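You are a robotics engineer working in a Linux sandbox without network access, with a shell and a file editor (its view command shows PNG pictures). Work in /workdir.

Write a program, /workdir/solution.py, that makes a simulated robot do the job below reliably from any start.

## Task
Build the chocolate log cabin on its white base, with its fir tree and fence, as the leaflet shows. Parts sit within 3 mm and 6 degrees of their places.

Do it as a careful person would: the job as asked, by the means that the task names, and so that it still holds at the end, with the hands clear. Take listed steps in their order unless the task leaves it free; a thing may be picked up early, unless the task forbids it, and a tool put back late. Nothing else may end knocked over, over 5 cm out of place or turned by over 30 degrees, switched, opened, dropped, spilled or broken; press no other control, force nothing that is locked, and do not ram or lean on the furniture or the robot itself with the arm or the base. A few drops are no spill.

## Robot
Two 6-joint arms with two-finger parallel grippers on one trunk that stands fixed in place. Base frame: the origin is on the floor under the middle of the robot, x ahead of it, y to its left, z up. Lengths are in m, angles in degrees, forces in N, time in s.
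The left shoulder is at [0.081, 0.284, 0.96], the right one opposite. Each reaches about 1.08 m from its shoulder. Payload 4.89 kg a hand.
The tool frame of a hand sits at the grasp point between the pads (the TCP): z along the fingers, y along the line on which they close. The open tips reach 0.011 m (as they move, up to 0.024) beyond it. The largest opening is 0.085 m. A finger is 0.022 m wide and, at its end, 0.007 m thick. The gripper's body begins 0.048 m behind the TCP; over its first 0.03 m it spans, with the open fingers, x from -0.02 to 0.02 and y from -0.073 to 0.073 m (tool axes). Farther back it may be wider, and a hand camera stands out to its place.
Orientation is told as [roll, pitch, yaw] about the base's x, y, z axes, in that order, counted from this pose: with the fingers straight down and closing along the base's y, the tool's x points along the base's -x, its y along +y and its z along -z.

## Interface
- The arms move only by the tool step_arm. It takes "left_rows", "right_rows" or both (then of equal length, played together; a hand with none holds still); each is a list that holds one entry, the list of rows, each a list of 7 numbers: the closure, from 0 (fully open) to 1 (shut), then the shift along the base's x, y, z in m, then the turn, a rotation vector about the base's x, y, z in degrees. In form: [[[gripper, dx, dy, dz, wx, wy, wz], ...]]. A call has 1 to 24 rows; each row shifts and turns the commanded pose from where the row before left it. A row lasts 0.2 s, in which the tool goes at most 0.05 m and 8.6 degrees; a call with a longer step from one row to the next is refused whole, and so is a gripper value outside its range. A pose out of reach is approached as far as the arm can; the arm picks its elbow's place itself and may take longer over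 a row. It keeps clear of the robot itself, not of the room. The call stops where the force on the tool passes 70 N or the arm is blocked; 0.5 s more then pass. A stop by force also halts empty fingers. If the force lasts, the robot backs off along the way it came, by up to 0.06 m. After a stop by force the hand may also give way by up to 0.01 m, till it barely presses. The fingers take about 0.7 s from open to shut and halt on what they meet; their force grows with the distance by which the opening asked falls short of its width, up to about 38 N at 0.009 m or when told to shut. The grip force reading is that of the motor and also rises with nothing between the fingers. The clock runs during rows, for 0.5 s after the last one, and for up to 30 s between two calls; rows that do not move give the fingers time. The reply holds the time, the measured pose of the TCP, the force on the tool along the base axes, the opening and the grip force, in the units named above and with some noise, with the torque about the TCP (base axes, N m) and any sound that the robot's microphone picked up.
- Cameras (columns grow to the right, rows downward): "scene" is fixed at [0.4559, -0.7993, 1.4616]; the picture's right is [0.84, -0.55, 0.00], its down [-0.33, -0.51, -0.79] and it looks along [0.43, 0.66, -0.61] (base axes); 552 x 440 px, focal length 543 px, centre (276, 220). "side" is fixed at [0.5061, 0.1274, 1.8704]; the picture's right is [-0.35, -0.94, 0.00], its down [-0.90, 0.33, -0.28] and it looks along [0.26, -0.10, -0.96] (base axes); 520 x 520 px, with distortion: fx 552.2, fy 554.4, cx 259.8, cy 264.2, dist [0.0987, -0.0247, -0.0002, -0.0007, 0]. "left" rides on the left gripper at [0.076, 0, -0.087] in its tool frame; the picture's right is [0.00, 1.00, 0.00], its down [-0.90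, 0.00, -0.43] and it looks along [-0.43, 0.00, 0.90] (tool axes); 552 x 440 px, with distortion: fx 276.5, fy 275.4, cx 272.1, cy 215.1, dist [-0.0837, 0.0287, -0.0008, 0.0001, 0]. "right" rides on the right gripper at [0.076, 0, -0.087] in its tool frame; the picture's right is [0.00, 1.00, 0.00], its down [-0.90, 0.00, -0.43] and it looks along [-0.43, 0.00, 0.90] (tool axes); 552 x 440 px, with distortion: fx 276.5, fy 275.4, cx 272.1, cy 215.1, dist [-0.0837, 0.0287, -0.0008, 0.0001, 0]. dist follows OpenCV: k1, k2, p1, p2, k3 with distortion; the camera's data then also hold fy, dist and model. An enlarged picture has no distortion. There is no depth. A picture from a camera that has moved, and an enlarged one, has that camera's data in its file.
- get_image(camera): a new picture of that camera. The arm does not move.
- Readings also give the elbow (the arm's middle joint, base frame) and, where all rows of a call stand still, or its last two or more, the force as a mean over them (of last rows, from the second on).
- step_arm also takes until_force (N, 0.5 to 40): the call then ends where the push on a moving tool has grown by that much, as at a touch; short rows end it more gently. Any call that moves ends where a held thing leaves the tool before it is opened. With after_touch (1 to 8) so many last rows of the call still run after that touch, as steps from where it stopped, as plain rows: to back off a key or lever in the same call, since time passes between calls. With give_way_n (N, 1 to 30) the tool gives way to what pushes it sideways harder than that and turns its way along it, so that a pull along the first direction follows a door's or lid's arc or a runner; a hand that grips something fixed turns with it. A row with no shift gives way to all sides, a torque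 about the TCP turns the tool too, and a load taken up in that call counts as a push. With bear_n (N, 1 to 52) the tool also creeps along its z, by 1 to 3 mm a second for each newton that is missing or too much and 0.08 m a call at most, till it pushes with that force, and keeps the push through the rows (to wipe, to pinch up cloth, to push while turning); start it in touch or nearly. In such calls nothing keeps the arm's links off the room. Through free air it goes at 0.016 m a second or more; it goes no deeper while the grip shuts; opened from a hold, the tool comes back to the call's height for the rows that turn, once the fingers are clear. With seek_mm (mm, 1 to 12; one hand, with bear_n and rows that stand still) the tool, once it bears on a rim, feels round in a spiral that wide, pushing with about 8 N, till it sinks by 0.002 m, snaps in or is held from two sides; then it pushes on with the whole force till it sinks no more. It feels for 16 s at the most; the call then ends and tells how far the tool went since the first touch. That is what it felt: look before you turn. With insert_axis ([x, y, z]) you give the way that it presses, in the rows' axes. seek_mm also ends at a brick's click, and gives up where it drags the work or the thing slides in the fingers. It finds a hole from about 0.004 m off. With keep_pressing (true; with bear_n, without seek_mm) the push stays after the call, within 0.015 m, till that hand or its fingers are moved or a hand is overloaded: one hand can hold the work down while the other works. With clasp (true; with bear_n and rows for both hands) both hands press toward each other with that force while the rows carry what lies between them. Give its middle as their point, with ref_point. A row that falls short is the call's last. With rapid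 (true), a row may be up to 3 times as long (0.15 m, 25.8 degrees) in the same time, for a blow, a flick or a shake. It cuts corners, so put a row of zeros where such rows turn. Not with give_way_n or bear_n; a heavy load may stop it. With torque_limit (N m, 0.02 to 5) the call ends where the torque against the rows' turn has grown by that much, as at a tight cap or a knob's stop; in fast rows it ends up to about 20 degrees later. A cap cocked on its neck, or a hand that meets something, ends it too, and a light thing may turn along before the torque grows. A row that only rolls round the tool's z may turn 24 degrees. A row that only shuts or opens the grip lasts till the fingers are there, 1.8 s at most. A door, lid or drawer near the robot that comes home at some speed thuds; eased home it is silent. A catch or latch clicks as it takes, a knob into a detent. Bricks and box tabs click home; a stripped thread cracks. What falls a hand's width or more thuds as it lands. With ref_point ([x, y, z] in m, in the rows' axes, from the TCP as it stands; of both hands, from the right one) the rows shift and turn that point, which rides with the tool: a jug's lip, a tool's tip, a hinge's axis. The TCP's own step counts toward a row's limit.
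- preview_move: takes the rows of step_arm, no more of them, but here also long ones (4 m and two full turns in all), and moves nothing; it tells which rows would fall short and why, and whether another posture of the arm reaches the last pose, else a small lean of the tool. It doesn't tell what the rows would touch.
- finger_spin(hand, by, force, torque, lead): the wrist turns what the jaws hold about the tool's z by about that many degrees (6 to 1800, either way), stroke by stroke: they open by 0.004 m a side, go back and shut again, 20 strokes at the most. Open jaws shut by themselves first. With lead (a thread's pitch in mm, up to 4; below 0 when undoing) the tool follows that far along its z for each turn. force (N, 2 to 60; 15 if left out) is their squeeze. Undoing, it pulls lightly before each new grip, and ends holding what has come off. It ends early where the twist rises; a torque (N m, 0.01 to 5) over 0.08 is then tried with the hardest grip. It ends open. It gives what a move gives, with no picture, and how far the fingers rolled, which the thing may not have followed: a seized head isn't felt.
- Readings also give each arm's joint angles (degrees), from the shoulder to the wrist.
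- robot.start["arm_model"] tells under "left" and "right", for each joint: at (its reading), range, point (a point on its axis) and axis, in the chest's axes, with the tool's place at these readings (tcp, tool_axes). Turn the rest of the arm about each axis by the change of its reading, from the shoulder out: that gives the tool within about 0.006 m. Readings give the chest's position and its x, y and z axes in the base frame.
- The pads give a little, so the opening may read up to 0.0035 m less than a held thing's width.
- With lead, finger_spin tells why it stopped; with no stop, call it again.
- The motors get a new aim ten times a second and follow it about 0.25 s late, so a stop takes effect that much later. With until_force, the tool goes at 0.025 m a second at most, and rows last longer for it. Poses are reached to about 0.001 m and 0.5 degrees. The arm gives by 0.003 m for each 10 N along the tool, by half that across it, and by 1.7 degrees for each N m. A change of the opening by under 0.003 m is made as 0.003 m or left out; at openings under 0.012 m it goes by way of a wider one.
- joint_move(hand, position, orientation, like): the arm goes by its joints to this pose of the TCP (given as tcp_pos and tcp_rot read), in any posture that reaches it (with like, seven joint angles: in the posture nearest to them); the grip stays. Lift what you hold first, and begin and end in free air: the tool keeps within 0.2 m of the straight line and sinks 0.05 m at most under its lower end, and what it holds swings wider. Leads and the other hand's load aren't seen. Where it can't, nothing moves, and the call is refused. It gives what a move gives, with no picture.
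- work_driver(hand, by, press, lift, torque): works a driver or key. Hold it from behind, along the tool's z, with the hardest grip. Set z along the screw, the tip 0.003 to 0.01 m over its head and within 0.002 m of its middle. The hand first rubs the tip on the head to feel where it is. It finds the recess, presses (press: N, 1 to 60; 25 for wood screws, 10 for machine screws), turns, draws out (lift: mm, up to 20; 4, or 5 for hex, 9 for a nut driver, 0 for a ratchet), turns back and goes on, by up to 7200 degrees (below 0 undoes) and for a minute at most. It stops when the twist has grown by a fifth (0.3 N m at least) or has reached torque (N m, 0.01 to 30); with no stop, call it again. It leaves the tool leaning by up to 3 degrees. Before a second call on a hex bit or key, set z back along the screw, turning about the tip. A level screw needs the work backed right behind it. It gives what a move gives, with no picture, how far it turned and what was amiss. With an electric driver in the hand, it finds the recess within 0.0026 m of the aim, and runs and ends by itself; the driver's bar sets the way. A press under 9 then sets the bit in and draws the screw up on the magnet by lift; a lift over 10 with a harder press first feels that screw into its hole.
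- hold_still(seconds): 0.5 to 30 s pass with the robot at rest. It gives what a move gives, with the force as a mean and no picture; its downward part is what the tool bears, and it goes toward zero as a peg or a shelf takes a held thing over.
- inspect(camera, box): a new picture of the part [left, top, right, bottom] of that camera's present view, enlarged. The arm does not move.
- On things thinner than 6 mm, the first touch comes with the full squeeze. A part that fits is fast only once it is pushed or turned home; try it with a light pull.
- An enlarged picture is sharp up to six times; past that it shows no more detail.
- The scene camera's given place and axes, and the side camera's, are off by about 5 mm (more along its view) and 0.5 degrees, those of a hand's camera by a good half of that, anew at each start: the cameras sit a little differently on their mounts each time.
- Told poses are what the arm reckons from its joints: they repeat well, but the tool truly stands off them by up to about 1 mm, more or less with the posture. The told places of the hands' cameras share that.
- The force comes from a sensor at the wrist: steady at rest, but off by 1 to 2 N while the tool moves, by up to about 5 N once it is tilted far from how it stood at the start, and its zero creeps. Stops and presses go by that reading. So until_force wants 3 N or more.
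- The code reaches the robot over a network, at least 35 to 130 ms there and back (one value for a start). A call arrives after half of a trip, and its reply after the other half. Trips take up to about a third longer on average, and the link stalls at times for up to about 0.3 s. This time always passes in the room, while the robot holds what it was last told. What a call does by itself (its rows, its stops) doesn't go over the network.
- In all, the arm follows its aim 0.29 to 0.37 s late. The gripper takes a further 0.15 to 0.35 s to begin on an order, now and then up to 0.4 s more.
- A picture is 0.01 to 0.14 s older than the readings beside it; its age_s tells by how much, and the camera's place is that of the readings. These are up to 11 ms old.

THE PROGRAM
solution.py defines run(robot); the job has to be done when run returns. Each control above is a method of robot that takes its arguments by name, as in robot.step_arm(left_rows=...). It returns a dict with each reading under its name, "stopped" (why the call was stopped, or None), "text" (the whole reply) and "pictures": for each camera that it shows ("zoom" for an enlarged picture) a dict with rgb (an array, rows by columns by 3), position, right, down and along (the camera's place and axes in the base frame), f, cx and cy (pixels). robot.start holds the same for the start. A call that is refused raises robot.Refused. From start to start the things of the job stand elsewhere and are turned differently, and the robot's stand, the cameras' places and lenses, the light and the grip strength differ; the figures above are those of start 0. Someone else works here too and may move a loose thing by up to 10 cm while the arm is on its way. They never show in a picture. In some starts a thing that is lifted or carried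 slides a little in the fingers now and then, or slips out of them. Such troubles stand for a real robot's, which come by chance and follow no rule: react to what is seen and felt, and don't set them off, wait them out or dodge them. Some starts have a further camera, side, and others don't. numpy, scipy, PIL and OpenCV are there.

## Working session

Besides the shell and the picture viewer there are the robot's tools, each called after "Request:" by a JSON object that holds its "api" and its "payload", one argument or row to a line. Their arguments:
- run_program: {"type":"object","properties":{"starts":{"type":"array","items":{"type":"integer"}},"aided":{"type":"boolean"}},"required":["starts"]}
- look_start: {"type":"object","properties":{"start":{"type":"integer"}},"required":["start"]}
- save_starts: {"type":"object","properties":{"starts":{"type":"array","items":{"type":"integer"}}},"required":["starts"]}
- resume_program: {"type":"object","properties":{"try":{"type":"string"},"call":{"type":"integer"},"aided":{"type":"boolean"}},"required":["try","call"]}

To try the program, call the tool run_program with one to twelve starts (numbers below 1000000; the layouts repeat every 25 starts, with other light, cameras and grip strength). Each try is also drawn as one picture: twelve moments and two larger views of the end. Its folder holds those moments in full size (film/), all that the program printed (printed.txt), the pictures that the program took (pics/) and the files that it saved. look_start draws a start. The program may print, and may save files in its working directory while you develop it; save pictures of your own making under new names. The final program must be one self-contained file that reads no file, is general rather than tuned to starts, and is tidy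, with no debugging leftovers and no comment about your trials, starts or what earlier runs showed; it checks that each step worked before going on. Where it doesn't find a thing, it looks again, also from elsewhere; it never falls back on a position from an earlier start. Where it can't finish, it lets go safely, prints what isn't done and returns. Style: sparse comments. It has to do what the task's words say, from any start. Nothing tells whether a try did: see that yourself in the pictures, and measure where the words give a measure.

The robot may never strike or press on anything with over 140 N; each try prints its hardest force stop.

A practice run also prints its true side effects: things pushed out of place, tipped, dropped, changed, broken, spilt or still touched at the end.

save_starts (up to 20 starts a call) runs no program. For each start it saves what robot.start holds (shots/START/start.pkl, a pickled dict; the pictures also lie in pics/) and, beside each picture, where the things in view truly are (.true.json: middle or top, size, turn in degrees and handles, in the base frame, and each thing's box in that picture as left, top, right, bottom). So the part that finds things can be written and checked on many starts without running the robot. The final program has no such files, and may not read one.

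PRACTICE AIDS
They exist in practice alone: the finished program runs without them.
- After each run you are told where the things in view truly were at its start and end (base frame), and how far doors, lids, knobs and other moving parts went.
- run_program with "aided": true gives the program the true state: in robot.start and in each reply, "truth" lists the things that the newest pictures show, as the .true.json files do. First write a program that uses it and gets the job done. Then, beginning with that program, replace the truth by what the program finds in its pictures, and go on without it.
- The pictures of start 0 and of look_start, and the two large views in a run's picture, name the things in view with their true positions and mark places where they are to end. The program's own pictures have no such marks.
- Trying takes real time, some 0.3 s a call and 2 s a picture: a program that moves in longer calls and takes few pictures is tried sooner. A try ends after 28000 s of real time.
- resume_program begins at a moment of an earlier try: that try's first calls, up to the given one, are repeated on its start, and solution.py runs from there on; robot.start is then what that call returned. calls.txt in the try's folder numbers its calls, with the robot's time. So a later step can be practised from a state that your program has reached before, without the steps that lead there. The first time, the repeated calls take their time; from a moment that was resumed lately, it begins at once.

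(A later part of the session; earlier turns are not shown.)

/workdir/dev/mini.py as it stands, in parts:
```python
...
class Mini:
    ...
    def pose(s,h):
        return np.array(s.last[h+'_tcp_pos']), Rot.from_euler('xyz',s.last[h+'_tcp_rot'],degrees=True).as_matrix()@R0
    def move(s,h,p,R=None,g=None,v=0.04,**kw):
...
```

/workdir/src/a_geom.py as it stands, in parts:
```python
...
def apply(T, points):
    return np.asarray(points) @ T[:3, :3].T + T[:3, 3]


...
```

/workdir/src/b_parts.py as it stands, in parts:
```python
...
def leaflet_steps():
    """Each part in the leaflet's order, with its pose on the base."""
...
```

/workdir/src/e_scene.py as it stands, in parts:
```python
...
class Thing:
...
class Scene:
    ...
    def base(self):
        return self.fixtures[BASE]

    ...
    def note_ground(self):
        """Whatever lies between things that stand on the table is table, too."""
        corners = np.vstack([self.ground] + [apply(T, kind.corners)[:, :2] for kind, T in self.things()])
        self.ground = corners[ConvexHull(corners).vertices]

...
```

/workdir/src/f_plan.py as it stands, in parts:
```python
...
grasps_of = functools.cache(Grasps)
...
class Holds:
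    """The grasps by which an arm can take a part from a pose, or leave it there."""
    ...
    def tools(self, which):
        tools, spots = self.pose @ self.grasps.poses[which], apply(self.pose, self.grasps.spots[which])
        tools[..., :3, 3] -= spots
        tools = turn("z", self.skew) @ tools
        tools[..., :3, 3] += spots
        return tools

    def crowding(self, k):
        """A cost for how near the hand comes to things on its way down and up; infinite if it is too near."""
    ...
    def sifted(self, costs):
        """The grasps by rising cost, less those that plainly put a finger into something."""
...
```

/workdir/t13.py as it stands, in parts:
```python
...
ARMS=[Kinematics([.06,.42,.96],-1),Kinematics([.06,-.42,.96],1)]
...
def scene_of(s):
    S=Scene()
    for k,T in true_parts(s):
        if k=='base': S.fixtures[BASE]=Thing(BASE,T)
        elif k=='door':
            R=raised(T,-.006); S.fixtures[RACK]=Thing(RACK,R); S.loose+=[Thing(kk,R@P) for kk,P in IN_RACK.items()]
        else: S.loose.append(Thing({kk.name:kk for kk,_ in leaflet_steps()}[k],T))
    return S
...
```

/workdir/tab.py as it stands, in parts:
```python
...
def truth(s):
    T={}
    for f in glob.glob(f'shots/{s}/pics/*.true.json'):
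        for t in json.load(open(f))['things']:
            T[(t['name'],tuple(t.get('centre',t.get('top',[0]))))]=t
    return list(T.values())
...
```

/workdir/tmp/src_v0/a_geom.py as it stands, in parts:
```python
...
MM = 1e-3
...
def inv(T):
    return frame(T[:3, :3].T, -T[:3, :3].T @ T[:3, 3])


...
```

View /workdir/start0/pics/000_scene.png

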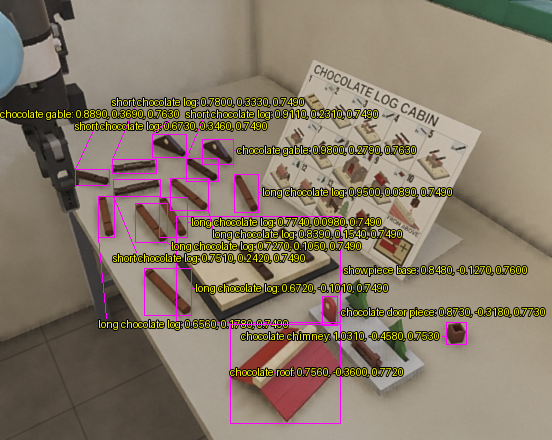

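View /workdir/tmp/mos.png

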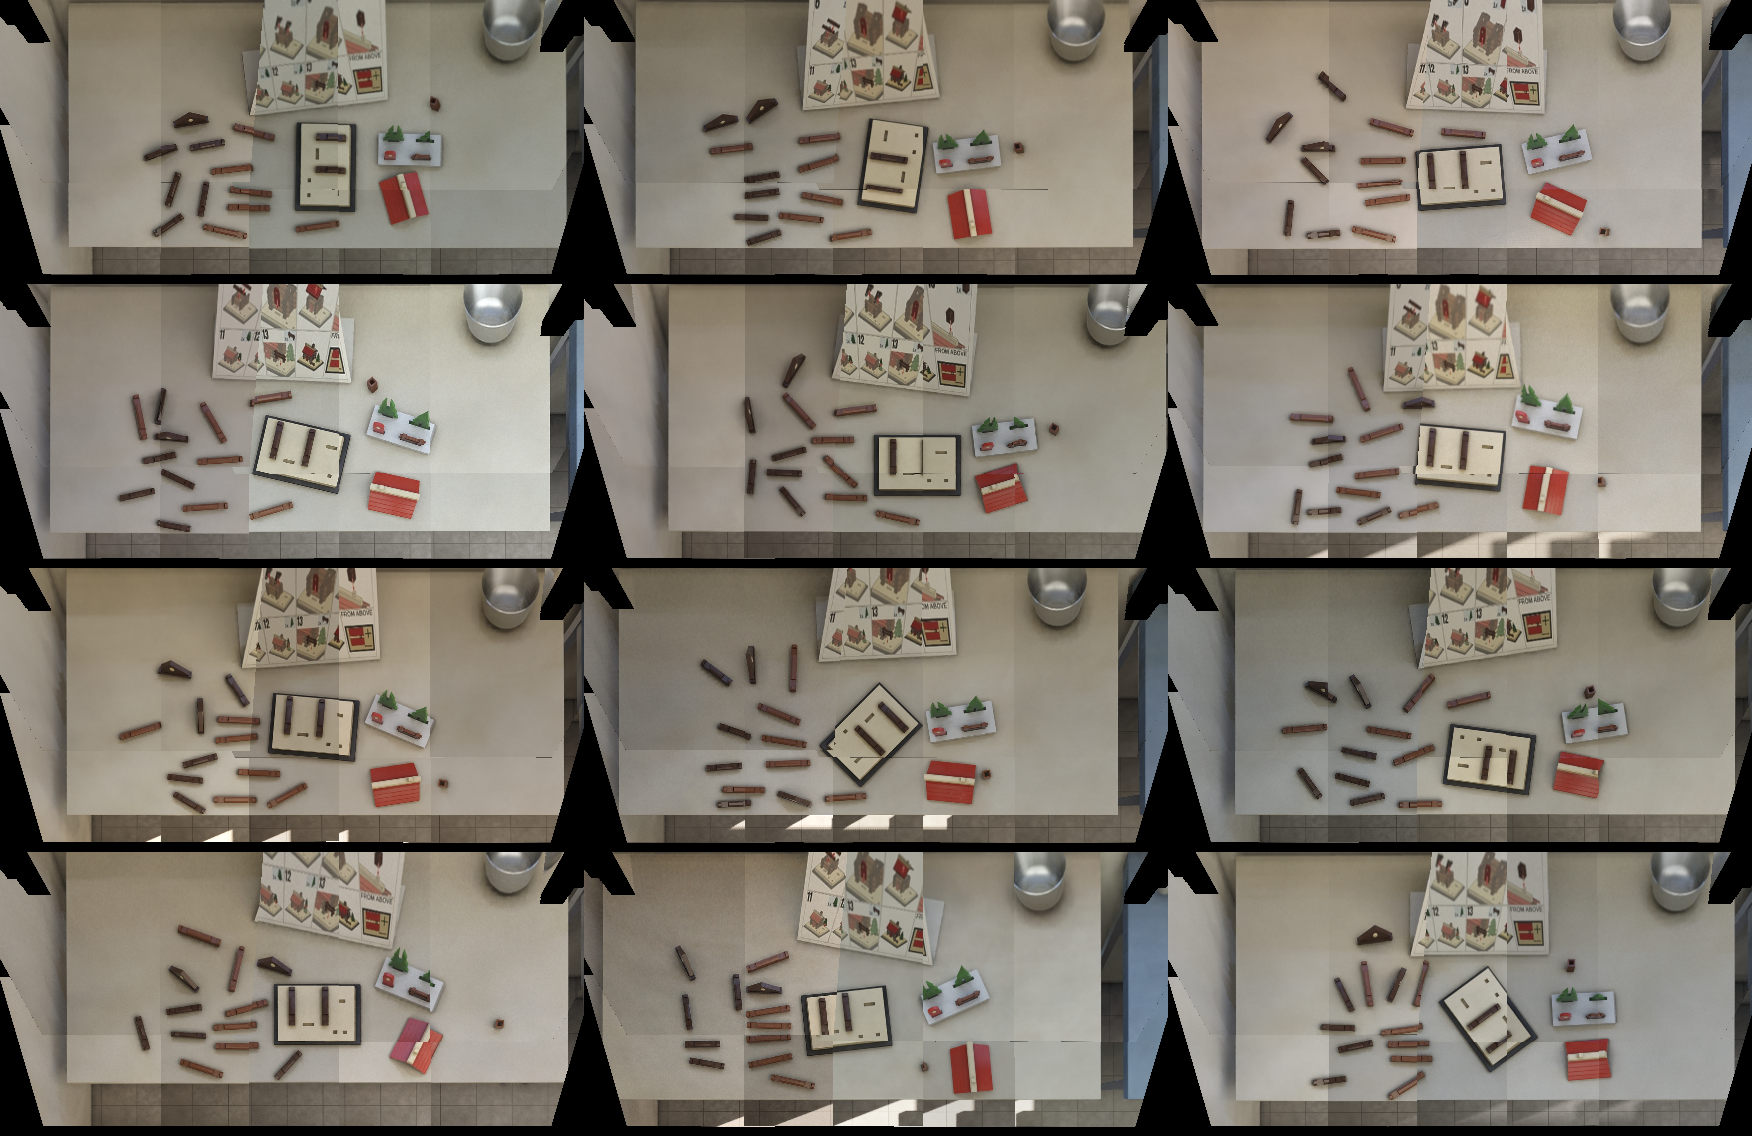

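```bash
cd /workdir && cat runs/008_start4/trace.txt | cut -c1-170 | sed -n 30,140p; cat tab.py; ls tmp runs/008_start4
```

```text
[65 90s p27] fixture 0.46 [ 854.29 -353.19  738.84   -0.11   -0.83  -83.7 ]
[65 90s p27] found long log 0.71 [651.19 -88.19 750.45   0.03  -0.09  77.44]
[65 90s p27] found lower tree half 0.7 [ 907.23 -357.38  760.47    0.03   -0.3   -83.62]
[65 90s p27] found door 0.68 [ 854.3  -353.51  746.5    -0.25   -0.63  -83.43]
[65 90s p27] found long log 0.64 [967.26  37.3  750.3    0.05  -0.03  97.54]
[65 90s p27] found fence 0.64 [ 865.29 -448.88  747.28   -0.06   -0.67  -83.56]
[65 90s p27] found short log 0.64 [838.06 236.62 749.96   0.05  -0.07 105.43]
[65 90s p27] found upper tree half 0.63 [ 918.11 -453.06  746.73   -0.08   -0.59  -84.31]
[65 90s p27] found short log 0.63 [780.37 250.43 750.09  -0.02  -0.04  88.03]
[65 90s p27] found short log 0.61 [770.17 346.66 749.05   0.07   0.14  -5.33]
[65 90s p27] found short log 0.59 [709.27  52.93 749.8   -0.05  -0.11  88.34]
[65 90s p27]   rejected short log 0.57 [ 696.97  226.8   749.44    0.02   -0.1  -139.99]
[65 90s p27]   rejected short log 0.55 [879.35 120.58 749.58  -0.11   0.04  91.68]
[65 90s p27] found long log 0.55 [879.56 112.54 749.72   0.02  -0.1   91.8 ]
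[65 90s p27]   rejected long log 0.45 [707.11 235.13 749.64  -0.03  -0.13  39.86]
[65 90s p27]   rejected long log 0.43 [ 684.59  216.37  749.65    0.01   -0.08 -139.9 ]
[65 90s p27]   rejected chimney 0.4 [749.8   45.1  754.11  -0.03   0.08 136.84]
[65 90s p27]   rejected upper tree half 0.4 [ 676.56 -383.17  741.32   -0.26   -0.38  107.02]
[65 90s p27]   rejected chimney 0.39 [709.65 118.18 754.07  -0.01   0.01  -0.27]
[65 90s p27]   rejected door 0.31 [ 720.17 -244.77  740.99   -0.01   -0.02   63.14]
[65 90s p27]   rejected door 0.3 [706.68 120.67 740.71  -0.01  -0.02  63.5 ]
[65 90s p27]   rejected door 0.29 [723.61 -27.77 740.91  -0.02  -0.03  -8.12]
[65 90s p27]   rejected fence 0.29 [703.92 242.48 740.64  -0.18   0.02  39.27]
[65 90s p27]   rejected fence 0.28 [ 681.8   209.69  740.71    0.03   -0.08 -144.7 ]
[65 90s p27]   rejected upper tree half 0.28 [713.16 253.55 741.01  -0.13  -0.07  26.55]
[65 90s p27]   rejected roof 0.26 [ 696.44 -418.75  739.53   -0.56    0.34  -73.11]
[65 90s p27]   rejected lower tree half 0.22 [697.46 237.04 754.43  -0.01   0.    18.33]
[65 90s p27]   rejected roof 0.17 [ 697.96 -403.14  740.69    0.05    0.04   77.53]
[65 90s p27]   rejected roof 0.1 [701.7   65.12 740.88  -0.02  -0.01 -91.29]
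[65 90s p27]   rejected roof 0.08 [650.51 -99.76 740.75  -0.04  -0.02  77.55]
[65 90s p27]   rejected roof 0.07 [ 647.49 -113.34  740.87   -0.04    0.03   77.67]
[65 90s p27]   rejected roof 0.07 [ 650.01  -87.24  741.01    0.03   -0.03 -100.45]
[65 90s p27] MOVE 0 long log right 9.73 0 True [651.19 -88.19 750.45] 0.02 [ 4.5  0.  -0. ]
[69 106s p28]   refit 0.62 [-0.35 -0.23 -0.94 -0.05  0.35  0.06]
[70 110s p28]   down [ 0.35 -0.   -0.45  0.12  0.23 -0.1 ] [-0.3 -0.3  0.2]
[76 115s p29]   refit 0.53 [-0.21  0.03  0.05 -0.06  0.02 -0.  ]
[78 119s p29]   shut -0.3 23.2 [-0.4  0.3  1. ] [-0.52  0.   -0.11 -0.    0.11 -0.  ]
[80 121s p30]   load 0.38 285 [-0.41  0.03  0.72  0.14 -0.42 -0.14] 17.5 23.9
[83 126s p32]   load 0.46 286 [ 0.05 -0.09 -0.11 -0.19  0.04  0.05] 17.5 23.9
[83 126s p32]   base 0.6 1291 [-0.43  0.49  0.24 -0.    0.01  0.24]
[88 132s p32]   above [-0.13  0.13 11.04  0.35 -0.18  0.02] [-0.3  0.2  0.8]
[89 134s p32]   touch [-0.29  0.48 -0.85 -0.15  0.02  0.02] [-0.4 -0.1  0.8]
[90 135s p32]   eased [-0.32  0.48 -0.74 -0.15  0.12  0.02] [-0.3 -0.3  0.2]
[94 138s p34]   base 0.55 1676 [ 0.2  -0.17 -0.35  0.05  0.01  0.  ]
[94 138s p34]   seated 0.43 660 [-0.63  0.65  0.07  1.64  0.64 -0.03]
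[94 138s p34] MOVE 1 long log left 13.62 0 True [879.56 112.54 749.72] 18.0 [10.18  0.    0.27]
[98 148s p35]   refit 0.6 [-4.07 -0.46  0.23 -0.14  0.05 -0.15]
[99 151s p35]   down [ 0.57  0.47  0.7   0.17 -0.12 -0.1 ] [ 0.   0.7 -0.5]
[105 156s p36]   refit 0.57 [-4.19  0.09 -0.46 -0.17 -0.1  -0.  ]
[107 160s p36]   shut -0.3 23.5 [-0.8  1.2  0.8] [ 4.06  0.   -2.25  0.   -0.53  0.  ]
[109 162s p37]   load 0.46 303 [-1.34 -0.09  1.49 -0.08 -0.18  0.23] 17.5 23.3
[112 164s p39]   load 0.45 303 [-0.13 -0.02  0.34 -0.26 -0.1   0.13] 17.5 24.1
[112 164s p39]   base 0.5 1054 [ 0.36 -0.11  0.35 -0.04 -0.02 -0.2 ]
[117 169s p39]   above [-0.54 -0.33 10.49  0.13  0.05  0.11] [-0.5  0.8 -0.8]
[118 171s p39]   touch [-0.54  0.01 -1.02 -0.63  0.05  0.06] [-0.8 -2.1  2.6]
[119 172s p39]   eased [-0.54  0.15 -1.22 -0.53  0.05  0.03] [-1.3 -0.5  5.1]
[123 177s p41]   base 0.5 1612 [-0.1  -0.18 -0.27  0.04 -0.02  0.01]
[123 177s p41]   seated 0.46 666 [ 0.98  0.19  0.54 -2.08 -0.7  -0.04]
[123 177s p41] MOVE 2 short log right 9.82 0 True [709.27  52.93 749.8 ] 0.0 [-3.5  0.  -0. ]
[127 187s p42]   refit 0.54 [-0.77 -0.72  0.25 -0.06 -0.04  0.05]
[128 191s p42]   down [ 0.04  0.12  0.2  -0.07 -0.12 -0.22] [-0.6  0.5  0.8]
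[134 196s p43]   refit 0.45 [ 0.68 -0.01 -0.01 -0.01 -0.03  0.02]
[136 199s p43]   shut -0.3 23.7 [-0.5  0.4  0.3] [1.11 0.   0.09 0.   0.11 0.  ]
[138 201s p44]   load 0.36 232 [ 0.02  0.02  0.52 -0.05 -1.86 -0.01] 17.5 23.6
[141 205s p46]   load 0.4 232 [-0.13 -0.03  0.51 -0.02  1.01  0.08] 17.5 22.9
[141 205s p46]   base 0.62 936 [-0.54  0.65  0.29 -0.04  0.01  0.2 ]
[146 210s p46]   above [ 0.03  0.14 11.2  -0.03  0.04  0.15] [-0.4  0.3  0.1]
[147 212s p46]   touch [ 0.55  0.38  4.43  0.07 -0.36  0.25] [ 0.2 -0.2  0.8]
[148 213s p46]   eased [-0.04 -0.27  4.41  0.37 -0.06 -0.25] [ 0.3 -0.2  0.5]
[152 217s p48]   base 0.69 1035 [-0.06 -0.04  0.03  0.01  0.    0.01]
[152 217s p48]   seated 0.3 538 [-1.08 -0.24  2.21 -0.75 -2.35  0.01]
[152 217s p48] MOVE 3 short log left 12.12 0 True [770.17 346.66 749.05] 18.0 [-1.04  0.    0.28]
[156 225s p49]   refit 0.69 [ 0.11 -0.02 -0.07 -0.04  0.27 -0.11]
[157 229s p49]   down [-0.28 -0.26  0.37  0.24 -0.01  0.05] [ 0.6  0.3 -0.5]
[163 234s p50]   refit 0.61 [ 0.17  0.03  0.18 -0.03 -0.04  0.01]
[165 237s p50]   shut -0.3 24.5 [ 0.5  0.2 -0.5] [-0.22 -0.   -0.1   0.   -0.08 -0.  ]
[167 239s p51]   load 0.46 242 [-0.7  -0.01  0.96 -0.06 -0.47  0.03] 17.5 24.0
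[170 244s p53]   load 0.4 242 [ 0.13 -0.11  0.08  0.01 -0.05  0.1 ] 17.5 24.5
[170 244s p53]   base 0.55 708 [ 0.45 -0.5  -0.1  -0.03  0.   -0.22]
[175 249s p53]   above [ 0.56 -0.43 10.7  -0.29  0.05 -0.  ] [ 0.8  0.9 -1. ]
[176 252s p53]   touch [-0.44  0.   -0.9  -0.2   0.05  0.03] [0.  0.2 1.5]
[177 253s p53]   eased [-0.34  0.   -0.8  -0.2   0.05  0.03] [0.3 0.  1.2]
[181 256s p55]   base 0.6 847 [-0.02 -0.02 -0.09 -0.02 -0.05  0.02]
[181 256s p55]   seated 0.4 542 [-1.42  0.55  0.24  0.29  0.77 -0.07]
[181 256s p55] MOVE 4 long log left 18.47 0 True [967.26  37.3  750.3 ] 36.0 [5.59 0.   0.55]
[184 264s p56]   refit 0.62 [ 0.65 -0.66 -0.81 -0.06  0.   -0.27]
[185 267s p56]   down [-0.09  0.51 -0.23 -0.1   0.14 -0.22] [-0.6  0.2  0.8]
[191 272s p57]   refit 0.57 [-0.17  0.12 -0.3  -0.07 -0.05  0.11]
[193 276s p57]   shut -0.3 21.9 [-1.3  0.4  0.5] [ 0.03  0.   -0.38 -0.    0.19 -0.  ]
[194 278s p57] STOPPED stopped in row 6 (left hand): the held thing left the tool; the commanded pose is now the measured one
[195 278s p58]   load 0.1 175 [-1.1   0.03  0.87 -0.04 -1.03  0.01] 11.0 0.1
[198 281s p60]   load 0.06 180 [ 0.01 -0.14  2.82  0.15 -1.62 -0.11] 14.1 0.0
[198 281s p60]   base 0.77 945 [-0.72 -0.09 -0.14  0.01  0.06 -0.02]
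[203 287s p60]   above [-0.46 -0.   11.45  0.13 -0.14  0.25] [-0.3  0.9  0.7]
[204 288s p60]   touch [-0.06  0.33 -2.75  0.13 -0.14 -0.25] [ 0.2 -0.2  0.8]
[205 289s p60]   eased [-0.06  0.33 -2.95  0.13 -0.14 -0.25] [ 0.  -0.3  0.9]
[209 293s p62]   base 0.75 958 [ 0.54 -0.14  0.2   0.   -0.03 -0.02]
[209 293s p62]   seated 0.26 740 [-1.32  1.07 -0.56  3.91  1.09 -0.66]
[232 323s p72] found chimney 0.76 [ 911.18 -560.17  753.72    0.02   -0.03   60.79]
[232 323s p72] found long log 0.63 [965.57  38.87 750.13   0.12  -0.09  97.73]
[232 323s p72] found long log 0.62 [786.83  82.06 748.9   -0.09   0.06  48.92]
[232 323s p72] found gable 0.54 [952.13 353.24 749.59   0.06   0.08  10.46]
[232 323s p72] found long log 0.53 [963.9  206.44 749.34   0.1    0.19  42.46]
[232 323s p72]   rejected gable 0.47 [ 696.89  226.52  749.29    0.08   -0.11 -139.94]
[232 323s p72]   rejected long log 0.42 [ 684.51  216.57  749.26    0.     -0.08 -139.91]
[232 323s p72]   rejected long log 0.36 [707.64 237.62 749.17  -0.03   0.04  36.63]
[232 323s p72]   rejected chimney 0.35 [666.9  202.59 753.94  -0.02   0.03 149.23]
[232 323s p72]   rejected chimney 0.34 [725.36 256.19 753.45  -0.05  -0.05 -55.82]
[232 323s p72]   rejected gable 0.31 [691.19 232.25 750.15  -0.02   0.02  50.78]
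[232 323s p72]   rejected roof 0.21 [ 741.52 -431.67  740.71   -0.02    0.04  -16.75]
[232 323s p72]   rejected roof 0.19 [ 696.15 -422.11  740.97    0.06   -0.07  -64.66]
import json,glob,pickle,numpy as np
def truth(s):
    T={}
    for f in glob.glob(f'shots/{s}/pics/*.true.json'):
        for t in json.load(open(f))['things']:
            T[(t['name'],tuple(t.get('centre',t.get('top',[0]))))]=t
    return list(T.values())
if __name__=='__main__':
  names={}
  for s in range(25):
    T=truth(s)
    d=pickle.load(open(f'shots/{s}/start.pkl','rb'))
    for t in T: names.setdefault(t['name'],[]).append(t)
    b=[t for t in T if 'base' in t['name']][0]
    dd=[t for t in T if 'door' in t['name']]
    print(s,len(T),b['centre'],b['yaw'],b['size'],dd and (dd[0]['centre'],dd[0]['yaw']),d['chest position'],d['left_tcp_pos'],d['right_tcp_pos'],d['pictures']['left']['f'], d['pictures']['right']['f'])
  for n,L in names.items():
    c=np.array([t['centre'] for t in L]); print(n,len(L),c.min(0),c.max(0),set(tuple(t['size']) for t in L), set(k for t in L for k in t))
runs/008_start4:
calls.txt
film
film.png
pics
pics.pkl
printed.txt
solution.py
trace.txt

tmp:
a.png
m.png
m2.png
mos.png
p0.txt
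p1.txt
src_v0
sv0.png
sv18.png
x7.pkl
```

```bash
cd /workdir && ls -l --time-style=full-iso runs/007_start*/printed.txt runs/007_start0/ runs/008_start4 | cut -c24-; tail -3 runs/008_start4/trace.txt; tail -2 runs/007_start0/calls.txt | cut -c1-200; cat dev/trace.py; cat tmp/p0.txt tmp/p1.txt | cut -c1-260 | head -30
```

```text
t   70 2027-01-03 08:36:46.379009465 +0000 runs/007_start0/printed.txt
t   70 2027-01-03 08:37:22.983010803 +0000 runs/007_start1/printed.txt
t   70 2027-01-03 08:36:44.261322029 +0000 runs/007_start11/printed.txt
t   70 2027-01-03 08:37:23.816192502 +0000 runs/007_start18/printed.txt
t   70 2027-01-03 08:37:04.048850060 +0000 runs/007_start2/printed.txt
t   70 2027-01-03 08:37:03.256366757 +0000 runs/007_start20/printed.txt
t   70 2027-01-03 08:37:22.503010785 +0000 runs/007_start23/printed.txt
t   70 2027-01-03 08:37:21.524545718 +0000 runs/007_start3/printed.txt
t   70 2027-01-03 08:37:05.047010147 +0000 runs/007_start4/printed.txt
t   70 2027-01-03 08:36:46.683009476 +0000 runs/007_start5/printed.txt
t   70 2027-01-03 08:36:46.691009476 +0000 runs/007_start8/printed.txt
t   70 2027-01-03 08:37:04.055918949 +0000 runs/007_start9/printed.txt



t     431 1970-01-01 00:00:00.000000000 +0000 calls.txt
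t    4096 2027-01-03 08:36:51.671009658 +0000 film
t  944891 1970-01-01 00:00:00.000000000 +0000 film.png
t 7341498 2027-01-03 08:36:46.385289753 +0000 log.pkl
t    4096 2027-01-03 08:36:44.716862192 +0000 pics
t      70 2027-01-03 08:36:46.379009465 +0000 printed.txt
t   25411 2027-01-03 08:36:17.884059131 +0000 solution.py



t    17114 1970-01-01 00:00:00.000000000 +0000 calls.txt
t     4096 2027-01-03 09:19:30.975103199 +0000 film
t  1280151 1970-01-01 00:00:00.000000000 +0000 film.png
t    20480 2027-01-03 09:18:57.519271515 +0000 pics
t 23915211 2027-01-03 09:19:02.995102176 +0000 pics.pkl
t        0 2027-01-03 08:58:59.275058181 +0000 printed.txt
t    66201 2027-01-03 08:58:58.958167515 +0000 solution.py
t    38255 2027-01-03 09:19:02.972132690 +0000 trace.txt
[831 1122s p294]   rejected roof 0.11 [688.7  226.24 741.01   0.02  -0.04  46.89]
[831 1122s p294]   rejected roof 0.11 [676.69 217.28 740.87   0.03   0.02  39.78]
[833 1127s p294] END real 1203 cpu 75
23 28.0 s inspect
24 30.4 s step_arm
def trace(*a):
    print(*[np.round(x,2) if isinstance(x,(float,np.floating,np.ndarray)) else x for x in a])
0 short:FAIL long :R23/t36/x22 [gable L15/t0/x-0 ->0.67,0.08] gable:R7/t9/x-2 door:R32/t9/x-0 [upper R22/t0/x-0 ->0.92,-0.42] [upper R22/t0/x-0 ->0.92,-0.42] [upper R22/t0/x-0 ->0.92,-0.42] [upper R22/t0/x-0 ->0.92,-0.42] upper:R22/t0/x-0 37 s
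2 short:L41/t45/x-45 long :R16/t27/x-13 long :FAIL door:R18/t18/x-0 upper:FAIL 22 s
4 long :L14/t18/x-10 long :L19/t36/x6 door:R18/t18/x-0 upper:R19/t9/x-11 6 s
6 long :L15/t27/x-13 long :R26/t45/x27 door:R18/t18/x-0 upper:R20/t0/x11 12 s
8 long :R19/t36/x6 [gable L22/t36/x2/s-22 ->0.67,-0.10] gable:R6/t0/x-0 door:R18/t18/x-0 upper:FAIL 13 s
10 long :L28/t54/x-26 [gable L23/t45/x-3/s22 ->0.67,0.18] gable:R6/t0/x-0 door:R18/t18/x-0 upper:R19/t9/x-11 19 s
12 [gable L22/t45/x-1/s-22 ->0.70,0.38] gable:L6/t0/x-0 door:R18/t18/x-0 [upper R23/t9/x-2 ->0.96,-0.37] [upper R23/t9/x-2 ->0.96,-0.37] [upper R23/t9/x-2 ->0.96,-0.37] [upper R23/t9/x-2 ->0.96,-0.37] upper:R23/t9/x-2 18 s
14 long :L15/t27/x-13 long :FAIL [gable L21/t36/x-2/s22 ->0.70,0.25] gable:L6/t0/x-0 door:R18/t18/x-0 upper:FAIL 18 s
16 long :R19/t36/x-6 door:R18/t18/x-0 upper:FAIL 6 s
18 long :L18/t36/x-6 long :FAIL [gable R21/t36/x8/s-11 ->0.70,0.13] gable:R6/t0/x-0 door:R18/t18/x-0 upper:R21/t0/x11 20 s
20 long :L15/t27/x-2 door:R18/t18/x-0 upper:FAIL 18 s
22 long :R15/t27/x7 long :FAIL door:R18/t18/x-0 [upper R22/t0/x-0 ->0.92,-0.41] [upper R22/t0/x-0 ->0.92,-0.41] [upper R22/t0/x-0 ->0.92,-0.41] [upper R22/t0/x-0 ->0.92,-0.41] upper:R22/t0/x-0 25 s
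24 long :L15/t27/x-7 door:R18/t18/x-0 [upper R36/t0/x-0 ->0.89,-0.37] [upper R36/t0/x-0 ->0.89,-0.37] [upper R36/t0/x-0 ->0.89,-0.37] [upper R36/t0/x-0 ->0.89,-0.37] upper:R36/t0/x-0 13 s
1 door:R18/t18/x-0 lower:FAIL upper:FAIL 10 s
3 long :L19/t36/x6 long :L46/t54/x32 door:R18/t18/x-0 upper:FAIL 19 s
5 [gable L19/t36/x2/s11 ->0.67,0.20] gable:R6/t0/x-0 door:R18/t18/x-0 upper:R21/t0/x11 14 s
7 long :L14/t27/x-7 long :L16/t27/x-13 door:R18/t18/x-0 [upper R22/t0/x-0 ->0.93,-0.39] [upper R22/t0/x-0 ->0.93,-0.39] [upper R22/t0/x-0 ->0.93,-0.39] [upper R22/t0/x-0 ->0.93,-0.39] upper:R22/t0/x-0 14 s
9 short:R16/t27/x-11 short:FAIL door:FAIL [upper R22/t0/x-0 ->0.91,-0.32] [upper R22/t0/x-0 ->0.91,-0.32] [upper R22/t0/x-0 ->0.91,-0.32] [upper R22/t0/x-0 ->0.91,-0.32] upper:R22/t0/x-0 25 s
11 long :L18/t36/x6 door:R19/t18/x-0 [upper R21/t0/x-0 ->0.91,-0.47] [upper R21/t0/x-0 ->0.91,-0.47] [upper R21/t0/x-0 ->0.91,-0.47] [upper R21/t0/x-0 ->0.91,-0.47] upper:R21/t0/x-0 18 s
13 long :L15/t27/x-13 door:R19/t18/x-0 [upper R22/t0/x-0 ->0.92,-0.45] [upper R22/t0/x-0 ->0.92,-0.45] [upper R22/t0/x-0 ->0.92,-0.45] [upper R22/t0/x-0 ->0.92,-0.45] upper:R22/t0/x-0 18 s
15 short:R38/t45/x-45 short:FAIL door:R18/t18/x-0 [upper R44/t0/x-0 ->0.67,0.03] upper:L19/t27/x13 25 s
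17 short:L20/t36/x10 long :FAIL gable:L15/t45/x-2 door:R18/t18/x-0 lower:FAIL upper:FAIL 20 s
19 [gable L18/t36/x2/s11 ->0.67,0.13] gable:R6/t0/x-0 door:R18/t18/x-0 [upper R21/t0/x-0 ->0.89,-0.31] [upper R21/t0/x-0 ->0.89,-0.31] [upper R21/t0/x-0 ->0.89,-0.31] [upper R21/t0/x-0 ->0.89,-0.31] upper:R21/t0/x-0 22 s
21 short:FAIL [gable L18/t36/x2/s11 ->0.67,0.10] gable:R6/t0/x-0 door:R18/t18/x-0 upper:FAIL 18 s
23 long :L21/t45/x-2 [gable L27/t54/x-4/s33 ->0.67,0.00] gable:R6/t0/x-0 door:R18/t18/x-0 upper:R19/t27/x-13 16 s
```

```bash
cd /workdir && export OMP_NUM_THREADS=1 OPENBLAS_NUM_THREADS=1; (python t13.py $(seq 0 2 24) > tmp/p0.txt 2>&1 &); (python t13.py $(seq 1 2 23) > tmp/p1.txt 2>&1 &) ; cat dev/mini.py; python -c "
from tab import *
for s in range(25):
    T=truth(s); b=[t for t in T if 'base' in t['name']][0]; d=[t for t in T if 'door' in t['name']]
    print(s,b['centre'][:2],b['yaw'],d and (d[0]['centre'][:2],d[0]['yaw']))
"
```

```text
import time, pickle
import numpy as np
from scipy.spatial.transform import Rotation as Rot
R0=np.diag([-1.,1,-1])
def Rz(d): return Rot.from_euler('z',d,degrees=True).as_matrix()
def Ry(d): return Rot.from_euler('y',d,degrees=True).as_matrix()
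def Rx(d): return Rot.from_euler('x',d,degrees=True).as_matrix()
class Mini:
    def __init__(s,robot):
        s.r=robot; s.last=robot.start; s.g={'left':0.,'right':0.}; s.log=[]
    def pose(s,h):
        return np.array(s.last[h+'_tcp_pos']), Rot.from_euler('xyz',s.last[h+'_tcp_rot'],degrees=True).as_matrix()@R0
    def move(s,h,p,R=None,g=None,v=0.04,**kw):
        p0,Ra=s.pose(h)
        if R is None: R=Ra
        if g is not None: s.g[h]=g
        w=Rot.from_matrix(R@Ra.T).as_rotvec(degrees=True); d=np.array(p)-p0
        n=int(max(np.ceil(np.linalg.norm(d)/v),np.ceil(np.linalg.norm(w)/8),1))
        rows=[[s.g[h],*map(float,d/n),*map(float,w/n)]]*n
        while rows:
            t=time.time()
            s.last=s.r.step_arm(**{h+'_rows':[rows[:24]]},**kw); rows=rows[24:]
            if s.last['stopped']: break
        p1,R1=s.pose(h)
        print(h,'move',np.round(p,4),'err',np.round((p1-p)*1000,1),np.round(Rot.from_matrix(R1@R.T).as_rotvec(degrees=True),2),s.last['stopped'],'F',s.last[h+'_ft_force'],'w',s.last[h+'_gripper_width'],s.last[h+'_grasp_force'],'q',s.last[h+'_joint angles'],'t',s.last['clock'],round(time.time()-t,1),list(s.last.get('pictures',{})))
    def grip(s,h,g):
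        s.g[h]=g; s.last=s.r.step_arm(**{h+'_rows':[[[g,0,0,0,0,0,0]]*3]})
        print('grip',g,s.last[h+'_gripper_width'],s.last[h+'_grasp_force'],s.last[h+'_ft_force'],s.last[h+'_tcp_pos'])
    def pic(s,c,tag=''):
        r=s.r.get_image(camera=c); P=r['pictures'][c]; s.keep(P,c,tag); return P
    def keep(s,P,c,tag):
        s.log.append(dict(P,cam=c,tag=tag,left=s.pose('left'),right_pose=s.pose('right')))
    def zoom(s,c,X,rad,tag=''):
        if c in('left','right'):
            p,R=s.pose(c); pos=p+R@[.076,0,-.087]; A=np.array([[0,1,0],[-.9025,0,-.4308],[-.4308,0,.9025]])@R.T; f,cx,cy,W,H=276.5,272,215,552,440
        else:
            P=s.r.start['pictures'][c]; pos=P['position'];A=np.array([P['right'],P['down'],P['along']]);f,cx,cy=P['f'],P['cx'],P['cy'];H,W=P['rgb'].shape[:2]
        q=A@(np.array(X)-pos); u=cx+f*q[0]/q[2]; v=cy+f*q[1]/q[2]; r=f*rad/q[2]; a=r*W/H
        box=[int(max(0,u-a)),int(max(0,v-r)),int(min(W,u+a)),int(min(H,v+r))]
        t=time.time()
        rr=s.r.inspect(camera=c,box=box); P=rr['pictures']['zoom']; s.keep(P,c,tag)
        return P
    def view(s,h,X,yaw,dist,pitch=0,off=8):
        R=Rz(yaw)@Ry(pitch)@R0
        d=Ry(-(25.5-off))@[0,0,1]
        p=np.array(X)-R@(np.array([.076,0,-.087])+dist*d)
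        s.move(h,p,R)
    def save(s,name='log.pkl'): pickle.dump(s.log,open(name,'wb'))
0 [0.848, -0.127] 179.0 ([0.873, -0.318], -91.0)
1 [0.852, -0.076] -8.0 ([0.851, -0.241], -83.0)
2 [0.817, -0.024] -86.0 ([0.853, -0.26], -77.0)
3 [0.837, -0.055] -103.0 ([0.902, -0.286], -108.0)
4 [0.808, -0.15] -90.0 ([0.855, -0.354], -83.0)
5 [0.829, -0.024] -95.0 ([0.932, -0.223], -102.0)
6 [0.825, -0.074] -88.0 ([0.903, -0.266], -102.0)
7 [0.735, -0.163] -93.0 ([0.891, -0.279], -97.0)
8 [0.871, -0.094] -95.0 ([0.885, -0.285], -113.0)
9 [0.845, -0.007] 135.0 ([0.848, -0.224], -81.0)
10 [0.795, -0.06] -87.0 ([0.857, -0.306], -78.0)
11 [0.771, -0.112] 82.0 ([0.842, -0.37], -82.0)
12 [0.732, -0.067] -93.0 ([0.889, -0.284], -76.0)
13 [0.777, -0.135] 87.0 ([0.859, -0.356], -83.0)
14 [0.771, -0.04] -99.0 ([0.9, -0.298], -118.0)
15 [0.83, -0.121] 23.0 ([0.854, -0.354], -73.0)
16 [0.807, 0.005] -97.0 ([0.878, -0.201], -117.0)
17 [0.788, -0.176] -22.0 ([0.933, -0.386], -91.0)
18 [0.858, -0.1] -90.0 ([0.943, -0.31], -112.0)
19 [0.791, -0.048] -174.0 ([0.845, -0.207], -92.0)
20 [0.843, 0.064] -84.0 ([0.861, -0.213], -66.0)
21 [0.81, -0.135] -95.0 ([0.81, -0.407], -86.0)
22 [0.772, -0.111] -180.0 ([0.857, -0.31], -82.0)
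23 [0.847, -0.112] 36.0 ([0.847, -0.337], -87.0)
24 [0.753, 0.004] -84.0 ([0.835, -0.263], -88.0)
```

```bash
cd /workdir && cat dev/mini.py > solution.py && cat >> solution.py <<'E'
def run(robot):
    m=Mini(robot); h='right'
    m.move(h,[.705,-.2,.9],g=1.); m.move(h,[.705,-.2,.777])
    for f in (5,8,8):
        m.move(h,m.pose(h)[0]+[.02 if f==5 else .006,0,0],v=.002,until_force=f)
    m.move(h,m.pose(h)[0]+[-.01,0,0]); m.move(h,[.705,-.2,.92])
    m.move(h,[.815,-.41,.92]); m.move(h,[.815,-.41,.772],until_force=5)
    for f in (5,8):
        m.move(h,m.pose(h)[0]+[.02 if f==5 else .005,0,0],v=.002,until_force=f)
    m.move(h,m.pose(h)[0]+[-.01,0,0]); m.move(h,[.815,-.41,.95])
E
```

```text
(no output)
```

Request:
{"api": "run_program", "payload": {
  "starts": [4],
  "aided": true
}}

```text
start 4: the program ran to its end; ended at 29 s after 13 calls; force stops 0; side effects: none; picture: runs/009_start4/film.png
truly, at the start (base frame, m): showpiece base middle [0.808, -0.15, 0.76], turned -90.0 degrees; long chocolate log middle [0.71, 0.065, 0.749], turned 88.0 degrees; long chocolate log middle [0.651, -0.089, 0.749], turned -103.0 degrees; short chocolate log middle [0.697, 0.227, 0.749], turned 40.0 degrees; short chocolate log middle [0.77, 0.347, 0.749], turned -5.0 degrees; long chocolate log middle [0.965, 0.206, 0.749], turned -138.0 degrees; long chocolate log middle [0.787, 0.082, 0.749], turned 49.0 degrees; short chocolate log middle [0.781, 0.251, 0.749], turned -92.0 degrees; short chocolate log middle [0.839, 0.237, 0.749], turned -75.0 degrees; long chocolate log middle [0.881, 0.104, 0.749], turned -88.0 degrees; long chocolate log middle [0.968, 0.038, 0.749], turned 98.0 degrees; chocolate gable middle [0.952, 0.353,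 0.763], turned 10.0 degrees; chocolate gable middle [1.082, 0.223, 0.763], turned 148.0 degrees; chocolate roof middle [0.739, -0.401, 0.772], turned 107.0 degrees; chocolate chimney middle [0.911, -0.561, 0.753], turned -119.0 degrees; chocolate door piece middle [0.855, -0.354, 0.773], turned -83.0 degrees
truly, at the end (base frame, m): showpiece base middle [0.858, -0.17, 0.76], turned -89.0 degrees; long chocolate log middle [0.71, 0.065, 0.749], turned 88.0 degrees; long chocolate log middle [0.651, -0.089, 0.749], turned -103.0 degrees; short chocolate log middle [0.697, 0.227, 0.749], turned 40.0 degrees; short chocolate log middle [0.77, 0.347, 0.749], turned -5.0 degrees; long chocolate log middle [0.965, 0.206, 0.749], turned -138.0 degrees; long chocolate log middle [0.787, 0.082, 0.749], turned 49.0 degrees; short chocolate log middle [0.781, 0.251, 0.749], turned -92.0 degrees; short chocolate log middle [0.839, 0.237, 0.749], turned -75.0 degrees; long chocolate log middle [0.881, 0.104, 0.749], turned -88.0 degrees; long chocolate log middle [0.968, 0.038, 0.749], turned 98.0 degrees; chocolate gable middle [0.952, 0.353, 0.763], turned 10.0 degrees; chocolate gable middle [1.082, 0.223, 0.763], turned 148.0 degrees; chocolate roof middle [0.739, -0.401, 0.772], turned 107.0 degrees; chocolate chimney middle [0.911, -0.561, 0.753], turned -119.0 degrees; chocolate door piece middle [0.865, -0.354, 0.773], turned -84.0 degrees
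right move [ 0.705 -0.2    0.9  ] err [ 0.2 -0.1 -0.1] [-0.1  0.1  0. ] None F [-0.5, -0.2, 0.3] w 0.0 27.3 q [7.5, 31.3, 0.0, 86.2, 117.4, 90.1, 7.5] t 2.2 1.7 []
right move [ 0.705 -0.2    0.777] err [-0.1 -0.1  0.5] [ 0.1 -0.1 -0. ] None F [0.0, 0.1, 0.7] w 0.0 27.4 q [7.5, 40.7, 0.0, 91.4, 132.1, 90.0, 7.5] t 3.8 1.7 []
right move [ 0.7249 -0.2001  0.7775] err [-0.1  0.  -0.1] [-0.1  0.   0. ] None F [0.1, 0.7, 0.3] w 0.0 27.7 q [7.3, 42.6, 0.0, 87.6, 130.2, 90.1, 7.3] t 6.8 2.5 []
right move [ 0.7308 -0.2001  0.7774] err [-0.1 -0.5 -0.2] [0.1 0.  0. ] None F [0.2, 0.5, 0.7] w 0.0 27.4 q [7.2, 43.2, 0.0, 86.5, 129.7, 90.0, 7.2] t 8.5 1.5 []
right move [ 0.7367 -0.2006  0.7772] err [0.1 0.2 0.4] [0. 0. 0.] None F [-0.1, 0.7, -0.3] w 0.0 27.4 q [7.1, 43.8, 0.0, 85.2, 129.1, 90.0, 7.2] t 10.1 1.3 []
right move [ 0.7268 -0.2004  0.7776] err [-0.1 -0.2 -0.6] [ 0.  -0.1  0. ] None F [0.3, 0.6, 0.1] w 0.0 27.4 q [7.2, 42.8, 0.0, 87.3, 130.2, 90.0, 7.3] t 11.1 0.8 []
right move [ 0.705 -0.2    0.92 ] err [-0.1 -0.1  1. ] [0. 0. 0.] None F [-0.2, 0.0, 0.1] w 0.0 27.7 q [7.5, 30.0, 0.0, 85.0, 115.0, 90.1, 7.5] t 12.8 1.3 []
right move [ 0.815 -0.41   0.92 ] err [-0.4 -0.2 -0.4] [0.1 0.1 0. ] None F [-0.3, 0.9, 0.3] w 0.0 27.8 q [-9.5, 39.7, 0.0, 68.9, 108.6, 89.9, -9.5] t 14.8 2.0 []
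right move [ 0.815 -0.41   0.772] err [0.4 0.2 0.2] [-0.1 -0.1 -0. ] None F [-0.3, 0.6, 0.4] w 0.0 27.4 q [-9.4, 49.2, 0.0, 75.7, 124.9, 90.0, -9.4] t 21.6 5.4 []
right move [ 0.8354 -0.4098  0.7722] err [-0.1  0.7  0. ] [0.  0.1 0. ] None F [-1.2, 0.6, 0.0] w 0.0 27.9 q [-9.2, 51.5, 0.0, 70.8, 122.4, 90.0, -9.1] t 24.6 3.0 []
right move [ 0.8403 -0.4091  0.7722] err [-0.5 -0.4 -0.9] [0. 0. 0.] None F [-1.4, 0.0, 0.7] w 0.0 27.8 q [-9.1, 52.2, 0.0, 69.8, 121.9, 90.0, -9.1] t 26.0 1.9 []
right move [ 0.8298 -0.4095  0.7713] err [0.4 0.2 0.8] [ 0.  -0.1  0. ] None F [0.4, 0.5, 0.6] w 0.0 27.5 q [-9.2, 50.9, 0.0, 72.2, 123.2, 90.0, -9.2] t 27.0 1.0 []
right move [ 0.815 -0.41   0.95 ] err [ 0.3 -0.4 -0.2] [0. 0. 0.] None F [-0.5, -0.2, 0.4] w 0.0 27.6 q [-9.5, 38.5, 0.0, 66.5, 105.0, 90.0, -9.4] t 28.9 1.6 []
```

```bash
cd /workdir && sleep 150; cat tmp/p0.txt tmp/p1.txt | sed -E 's/(\[upper[^]]*\] )+/[U] /; s/door:R1[89]\/t18\/x-0 //' | sort -n
```

```text
0 [short L18/t0/x-3 ->0.67,0.08] short:R11/t9/x-3 [long  R23/t45/x2 ->0.67,0.08] long :R10/t0/x4 [gable L15/t0/x-0 ->0.67,0.08] gable:R7/t9/x2 door:R32/t9/x-0 [U] upper:R22/t0/x-0 23 s
1 lower:FAIL upper:FAIL 8 s
2 [short L26/t45/x-8/s-11 ->0.67,0.20] short:R10/t0/x3 long :R16/t27/x-13 [long  L24/t27/x-7/s-11 ->0.70,0.25] long :L10/t9/x-0 upper:FAIL 12 s
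3 long :L19/t36/x6 [long  L26/t45/x2/s11 ->0.65,0.03] long :R10/t9/x-0 upper:FAIL 10 s
4 long :L14/t18/x-10 long :L19/t36/x6 upper:R19/t9/x-11 9 s
5 [gable L19/t36/x2/s11 ->0.67,0.20] gable:R6/t0/x-0 upper:R21/t0/x11 10 s
6 long :L15/t27/x-13 [long  R26/t45/x27 ->0.65,0.00] long :R10/t0/x-4 upper:R20/t0/x11 10 s
7 long :L14/t27/x-7 long :L16/t27/x-13 [U] upper:R22/t0/x-0 12 s
8 long :R19/t36/x6 [gable L22/t36/x2/s-22 ->0.67,-0.10] gable:R6/t0/x-0 upper:FAIL 10 s
9 short:R16/t27/x-11 [short L18/t0/x3 ->0.67,-0.07] short:R10/t0/x-3 door:FAIL [U] upper:R22/t0/x-0 17 s
10 [long  R22/t18/x6/s-11 ->0.67,0.18] long :R10/t0/x4 [gable L23/t45/x-3/s22 ->0.67,0.18] gable:R6/t0/x-0 upper:R19/t9/x-11 13 s
11 long :L18/t36/x6 [U] upper:R21/t0/x-0 16 s
12 [gable L22/t45/x-1/s-22 ->0.70,0.38] gable:L6/t0/x-0 [U] upper:R23/t9/x-2 16 s
13 long :L15/t27/x-13 [U] upper:R22/t0/x-0 14 s
14 long :L15/t27/x-13 [long  L23/t27/x-13/s11 ->0.72,0.38] long :L10/t0/x-4 [gable L21/t36/x-2/s22 ->0.70,0.25] gable:L6/t0/x-0 upper:FAIL 13 s
15 [short L24/t27/x11/s11 ->0.67,0.03] short:R10/t0/x-3 [short R27/t45/x-19/s-11 ->0.67,0.03] short:R10/t0/x-3 [U] upper:L19/t27/x13 14 s
16 long :R19/t36/x-6 upper:FAIL 9 s
17 short:L20/t36/x10 [long  L25/t36/x6/s-11 ->0.67,0.08] long :R10/t0/x-4 gable:L15/t45/x-2 lower:FAIL upper:FAIL 10 s
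18 long :L18/t36/x-6 [long  L38/t45/x-2/s-55 ->0.70,0.13] long :R11/t9/x-0 [gable R21/t36/x8/s-11 ->0.70,0.13] gable:R6/t0/x-0 upper:R21/t0/x11 15 s
19 [gable L18/t36/x2/s11 ->0.67,0.13] gable:R6/t0/x-0 [U] upper:R21/t0/x-0 18 s
20 long :L15/t27/x-2 upper:FAIL 15 s
21 [short L24/t36/x-5/s-11 ->0.67,0.10] short:R10/t0/x3 [gable L18/t36/x2/s11 ->0.67,0.10] gable:R6/t0/x-0 upper:FAIL 13 s
22 long :R15/t27/x7 [long  L31/t45/x-2/s33 ->0.65,0.08] long :R10/t0/x4 [U] upper:R22/t0/x-0 17 s
23 [long  L18/t9/x-0 ->0.67,0.00] long :R10/t0/x4 [gable L27/t54/x-4/s33 ->0.67,0.00] gable:R6/t0/x-0 upper:R19/t27/x-13 11 s
24 long :L15/t27/x-7 [U] upper:R36/t0/x-0 13 s
```

```bash
cd /workdir && cat > t17.py <<'E'
from t13 import *
def upto(s,kind):
    S=scene_of(s); S.note_ground()
    for k,P in leaflet_steps():
        parts=[p for p in S.loose if p.kind is k]
        if k is kind: return S,parts[0],S.base.pose@P
        S.loose.remove(parts[0]); S.built.append(Thing(k,S.base.pose@P))
if __name__=='__main__':
  kind=KINDS[sys.argv[1]]; g=grasps_of(kind); print(len(g.costs),g.costs.min())
  for s in map(int,sys.argv[2:]):
    S,part,place=upto(s,kind)
    for arm in ARMS:
        take=Holds(S,arm,part,part.pose,True)
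        for Sy in kind.symmetries:
            h=Holds(S,arm,part,place@Sy,False); c=h.costs+g.costs; out=[]
            for way in np.unique(g.ways[c<np.inf]):
                for n,k in enumerate(h.sifted(np.where(g.ways==way,c,np.inf))):
                    if h.crowding(k)<np.inf:
                        T=inv(S.base.pose)@h.tools(k); sp=apply(inv(S.base.pose)@place@Sy,g.spots[k])/MM
                        out.append(f"p{np.degrees(np.arcsin(-T[0,2]-T[1,2])):.0f}cam{T[0,0]+T[1,0]:+.0f}({sp[0]:.0f},{sp[1]:.0f},{sp[2]:.0f})#{n} g{g.costs[k]:.0f} c{h.crowding(k):.0f} t{take.costs[k]+(take.crowding(k) if take.costs[k]<np.inf else 0):.0f}"); break
            print(s,arm.name,' | '.join(out))
E
time python t17.py 'upper tree half' 2 1
```

```text
44914 4.619854170562918
2 L p-54cam-1(76,34,95)#128 g30 c3 tinf | p-54cam+1(76,34,95)#128 g30 c3 tinf | p-45cam-1(76,33,94)#111 g26 c3 tinf | p-45cam+1(76,33,94)#111 g26 c3 tinf
2 L p-45cam+1(76,33,94)#111 g26 c3 tinf | p-45cam-1(76,33,94)#111 g26 c3 tinf | p-54cam+1(76,34,95)#128 g30 c3 tinf | p-54cam-1(76,34,95)#128 g30 c3 tinf
2 R p-0cam-1(76,45,72)#229 g18 c2 t0 | p9cam-1(76,33,94)#83 g26 c4 t1 | p-54cam-1(76,34,95)#128 g30 c3 t5 | p-45cam-1(76,33,94)#111 g26 c3 t3
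2 R p0cam-1(76,45,72)#229 g18 c2 t0 | p-45cam-1(76,33,94)#111 g26 c3 tinf | p-54cam-1(76,34,95)#128 g30 c3 tinf | p9cam-1(76,33,94)#83 g26 c4 t0
1 L 
1 L 
1 R p-54cam-1(76,34,95)#128 g30 c3 t5 | p-54cam+1(76,34,95)#128 g30 c3 t5 | p-45cam-1(76,33,94)#111 g26 c3 t4 | p-45cam+1(76,33,94)#111 g26 c3 t4
1 R p-45cam+1(76,33,94)#111 g26 c3 t4 | p-45cam-1(76,33,94)#111 g26 c3 t4 | p-54cam+1(76,34,95)#128 g30 c3 t6 | p-54cam-1(76,34,95)#128 g30 c3 t6
real	0m5.498s
user	0m5.998s
sys	0m0.072s
```

```bash
cd /workdir && cat dev/mini.py > solution.py && cat >> solution.py <<'E'
import builtins
def print(*a):
    if a[1]=='move': a=(a[2],a[4],a[6],a[8])
    builtins.print(*a)
def run(robot):
    m=Mini(robot); h='right'
    def base():
        t=[t for t in robot.get_image(camera='scene')['truth'] if 'base' in t['name']][0]; print('BASE',t['centre'],t['yaw']); return np.array(t['centre'])
    m.move(h,[.705,-.2,.9],g=0.); m.move(h,[.705,-.2,.8]); b=base()
    m.move(h,[b[0]-.095,b[1],.8]); m.move(h,[b[0]-.095,b[1],.765])
    m.move(h,m.pose(h)[0]+[.02,0,0],v=.002,until_force=25)
    m.move(h,m.pose(h)[0]+[-.01,0,0]); m.move(h,m.pose(h)[0]+[0,0,.04]); b=base()
    for f in (8,16,28):
        m.move(h,[b[0]-.07,b[1],.785]); m.move(h,[b[0]-.07,b[1],.765],v=.001,until_force=f)
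        m.move(h,m.pose(h)[0]+[-.04,0,0],v=.004,bear_n=f); m.move(h,m.pose(h)[0]+[0,0,.02]); b=base()
    m.move(h,m.pose(h)[0]+[0,0,.15])
E
```

```text
(no output)
```

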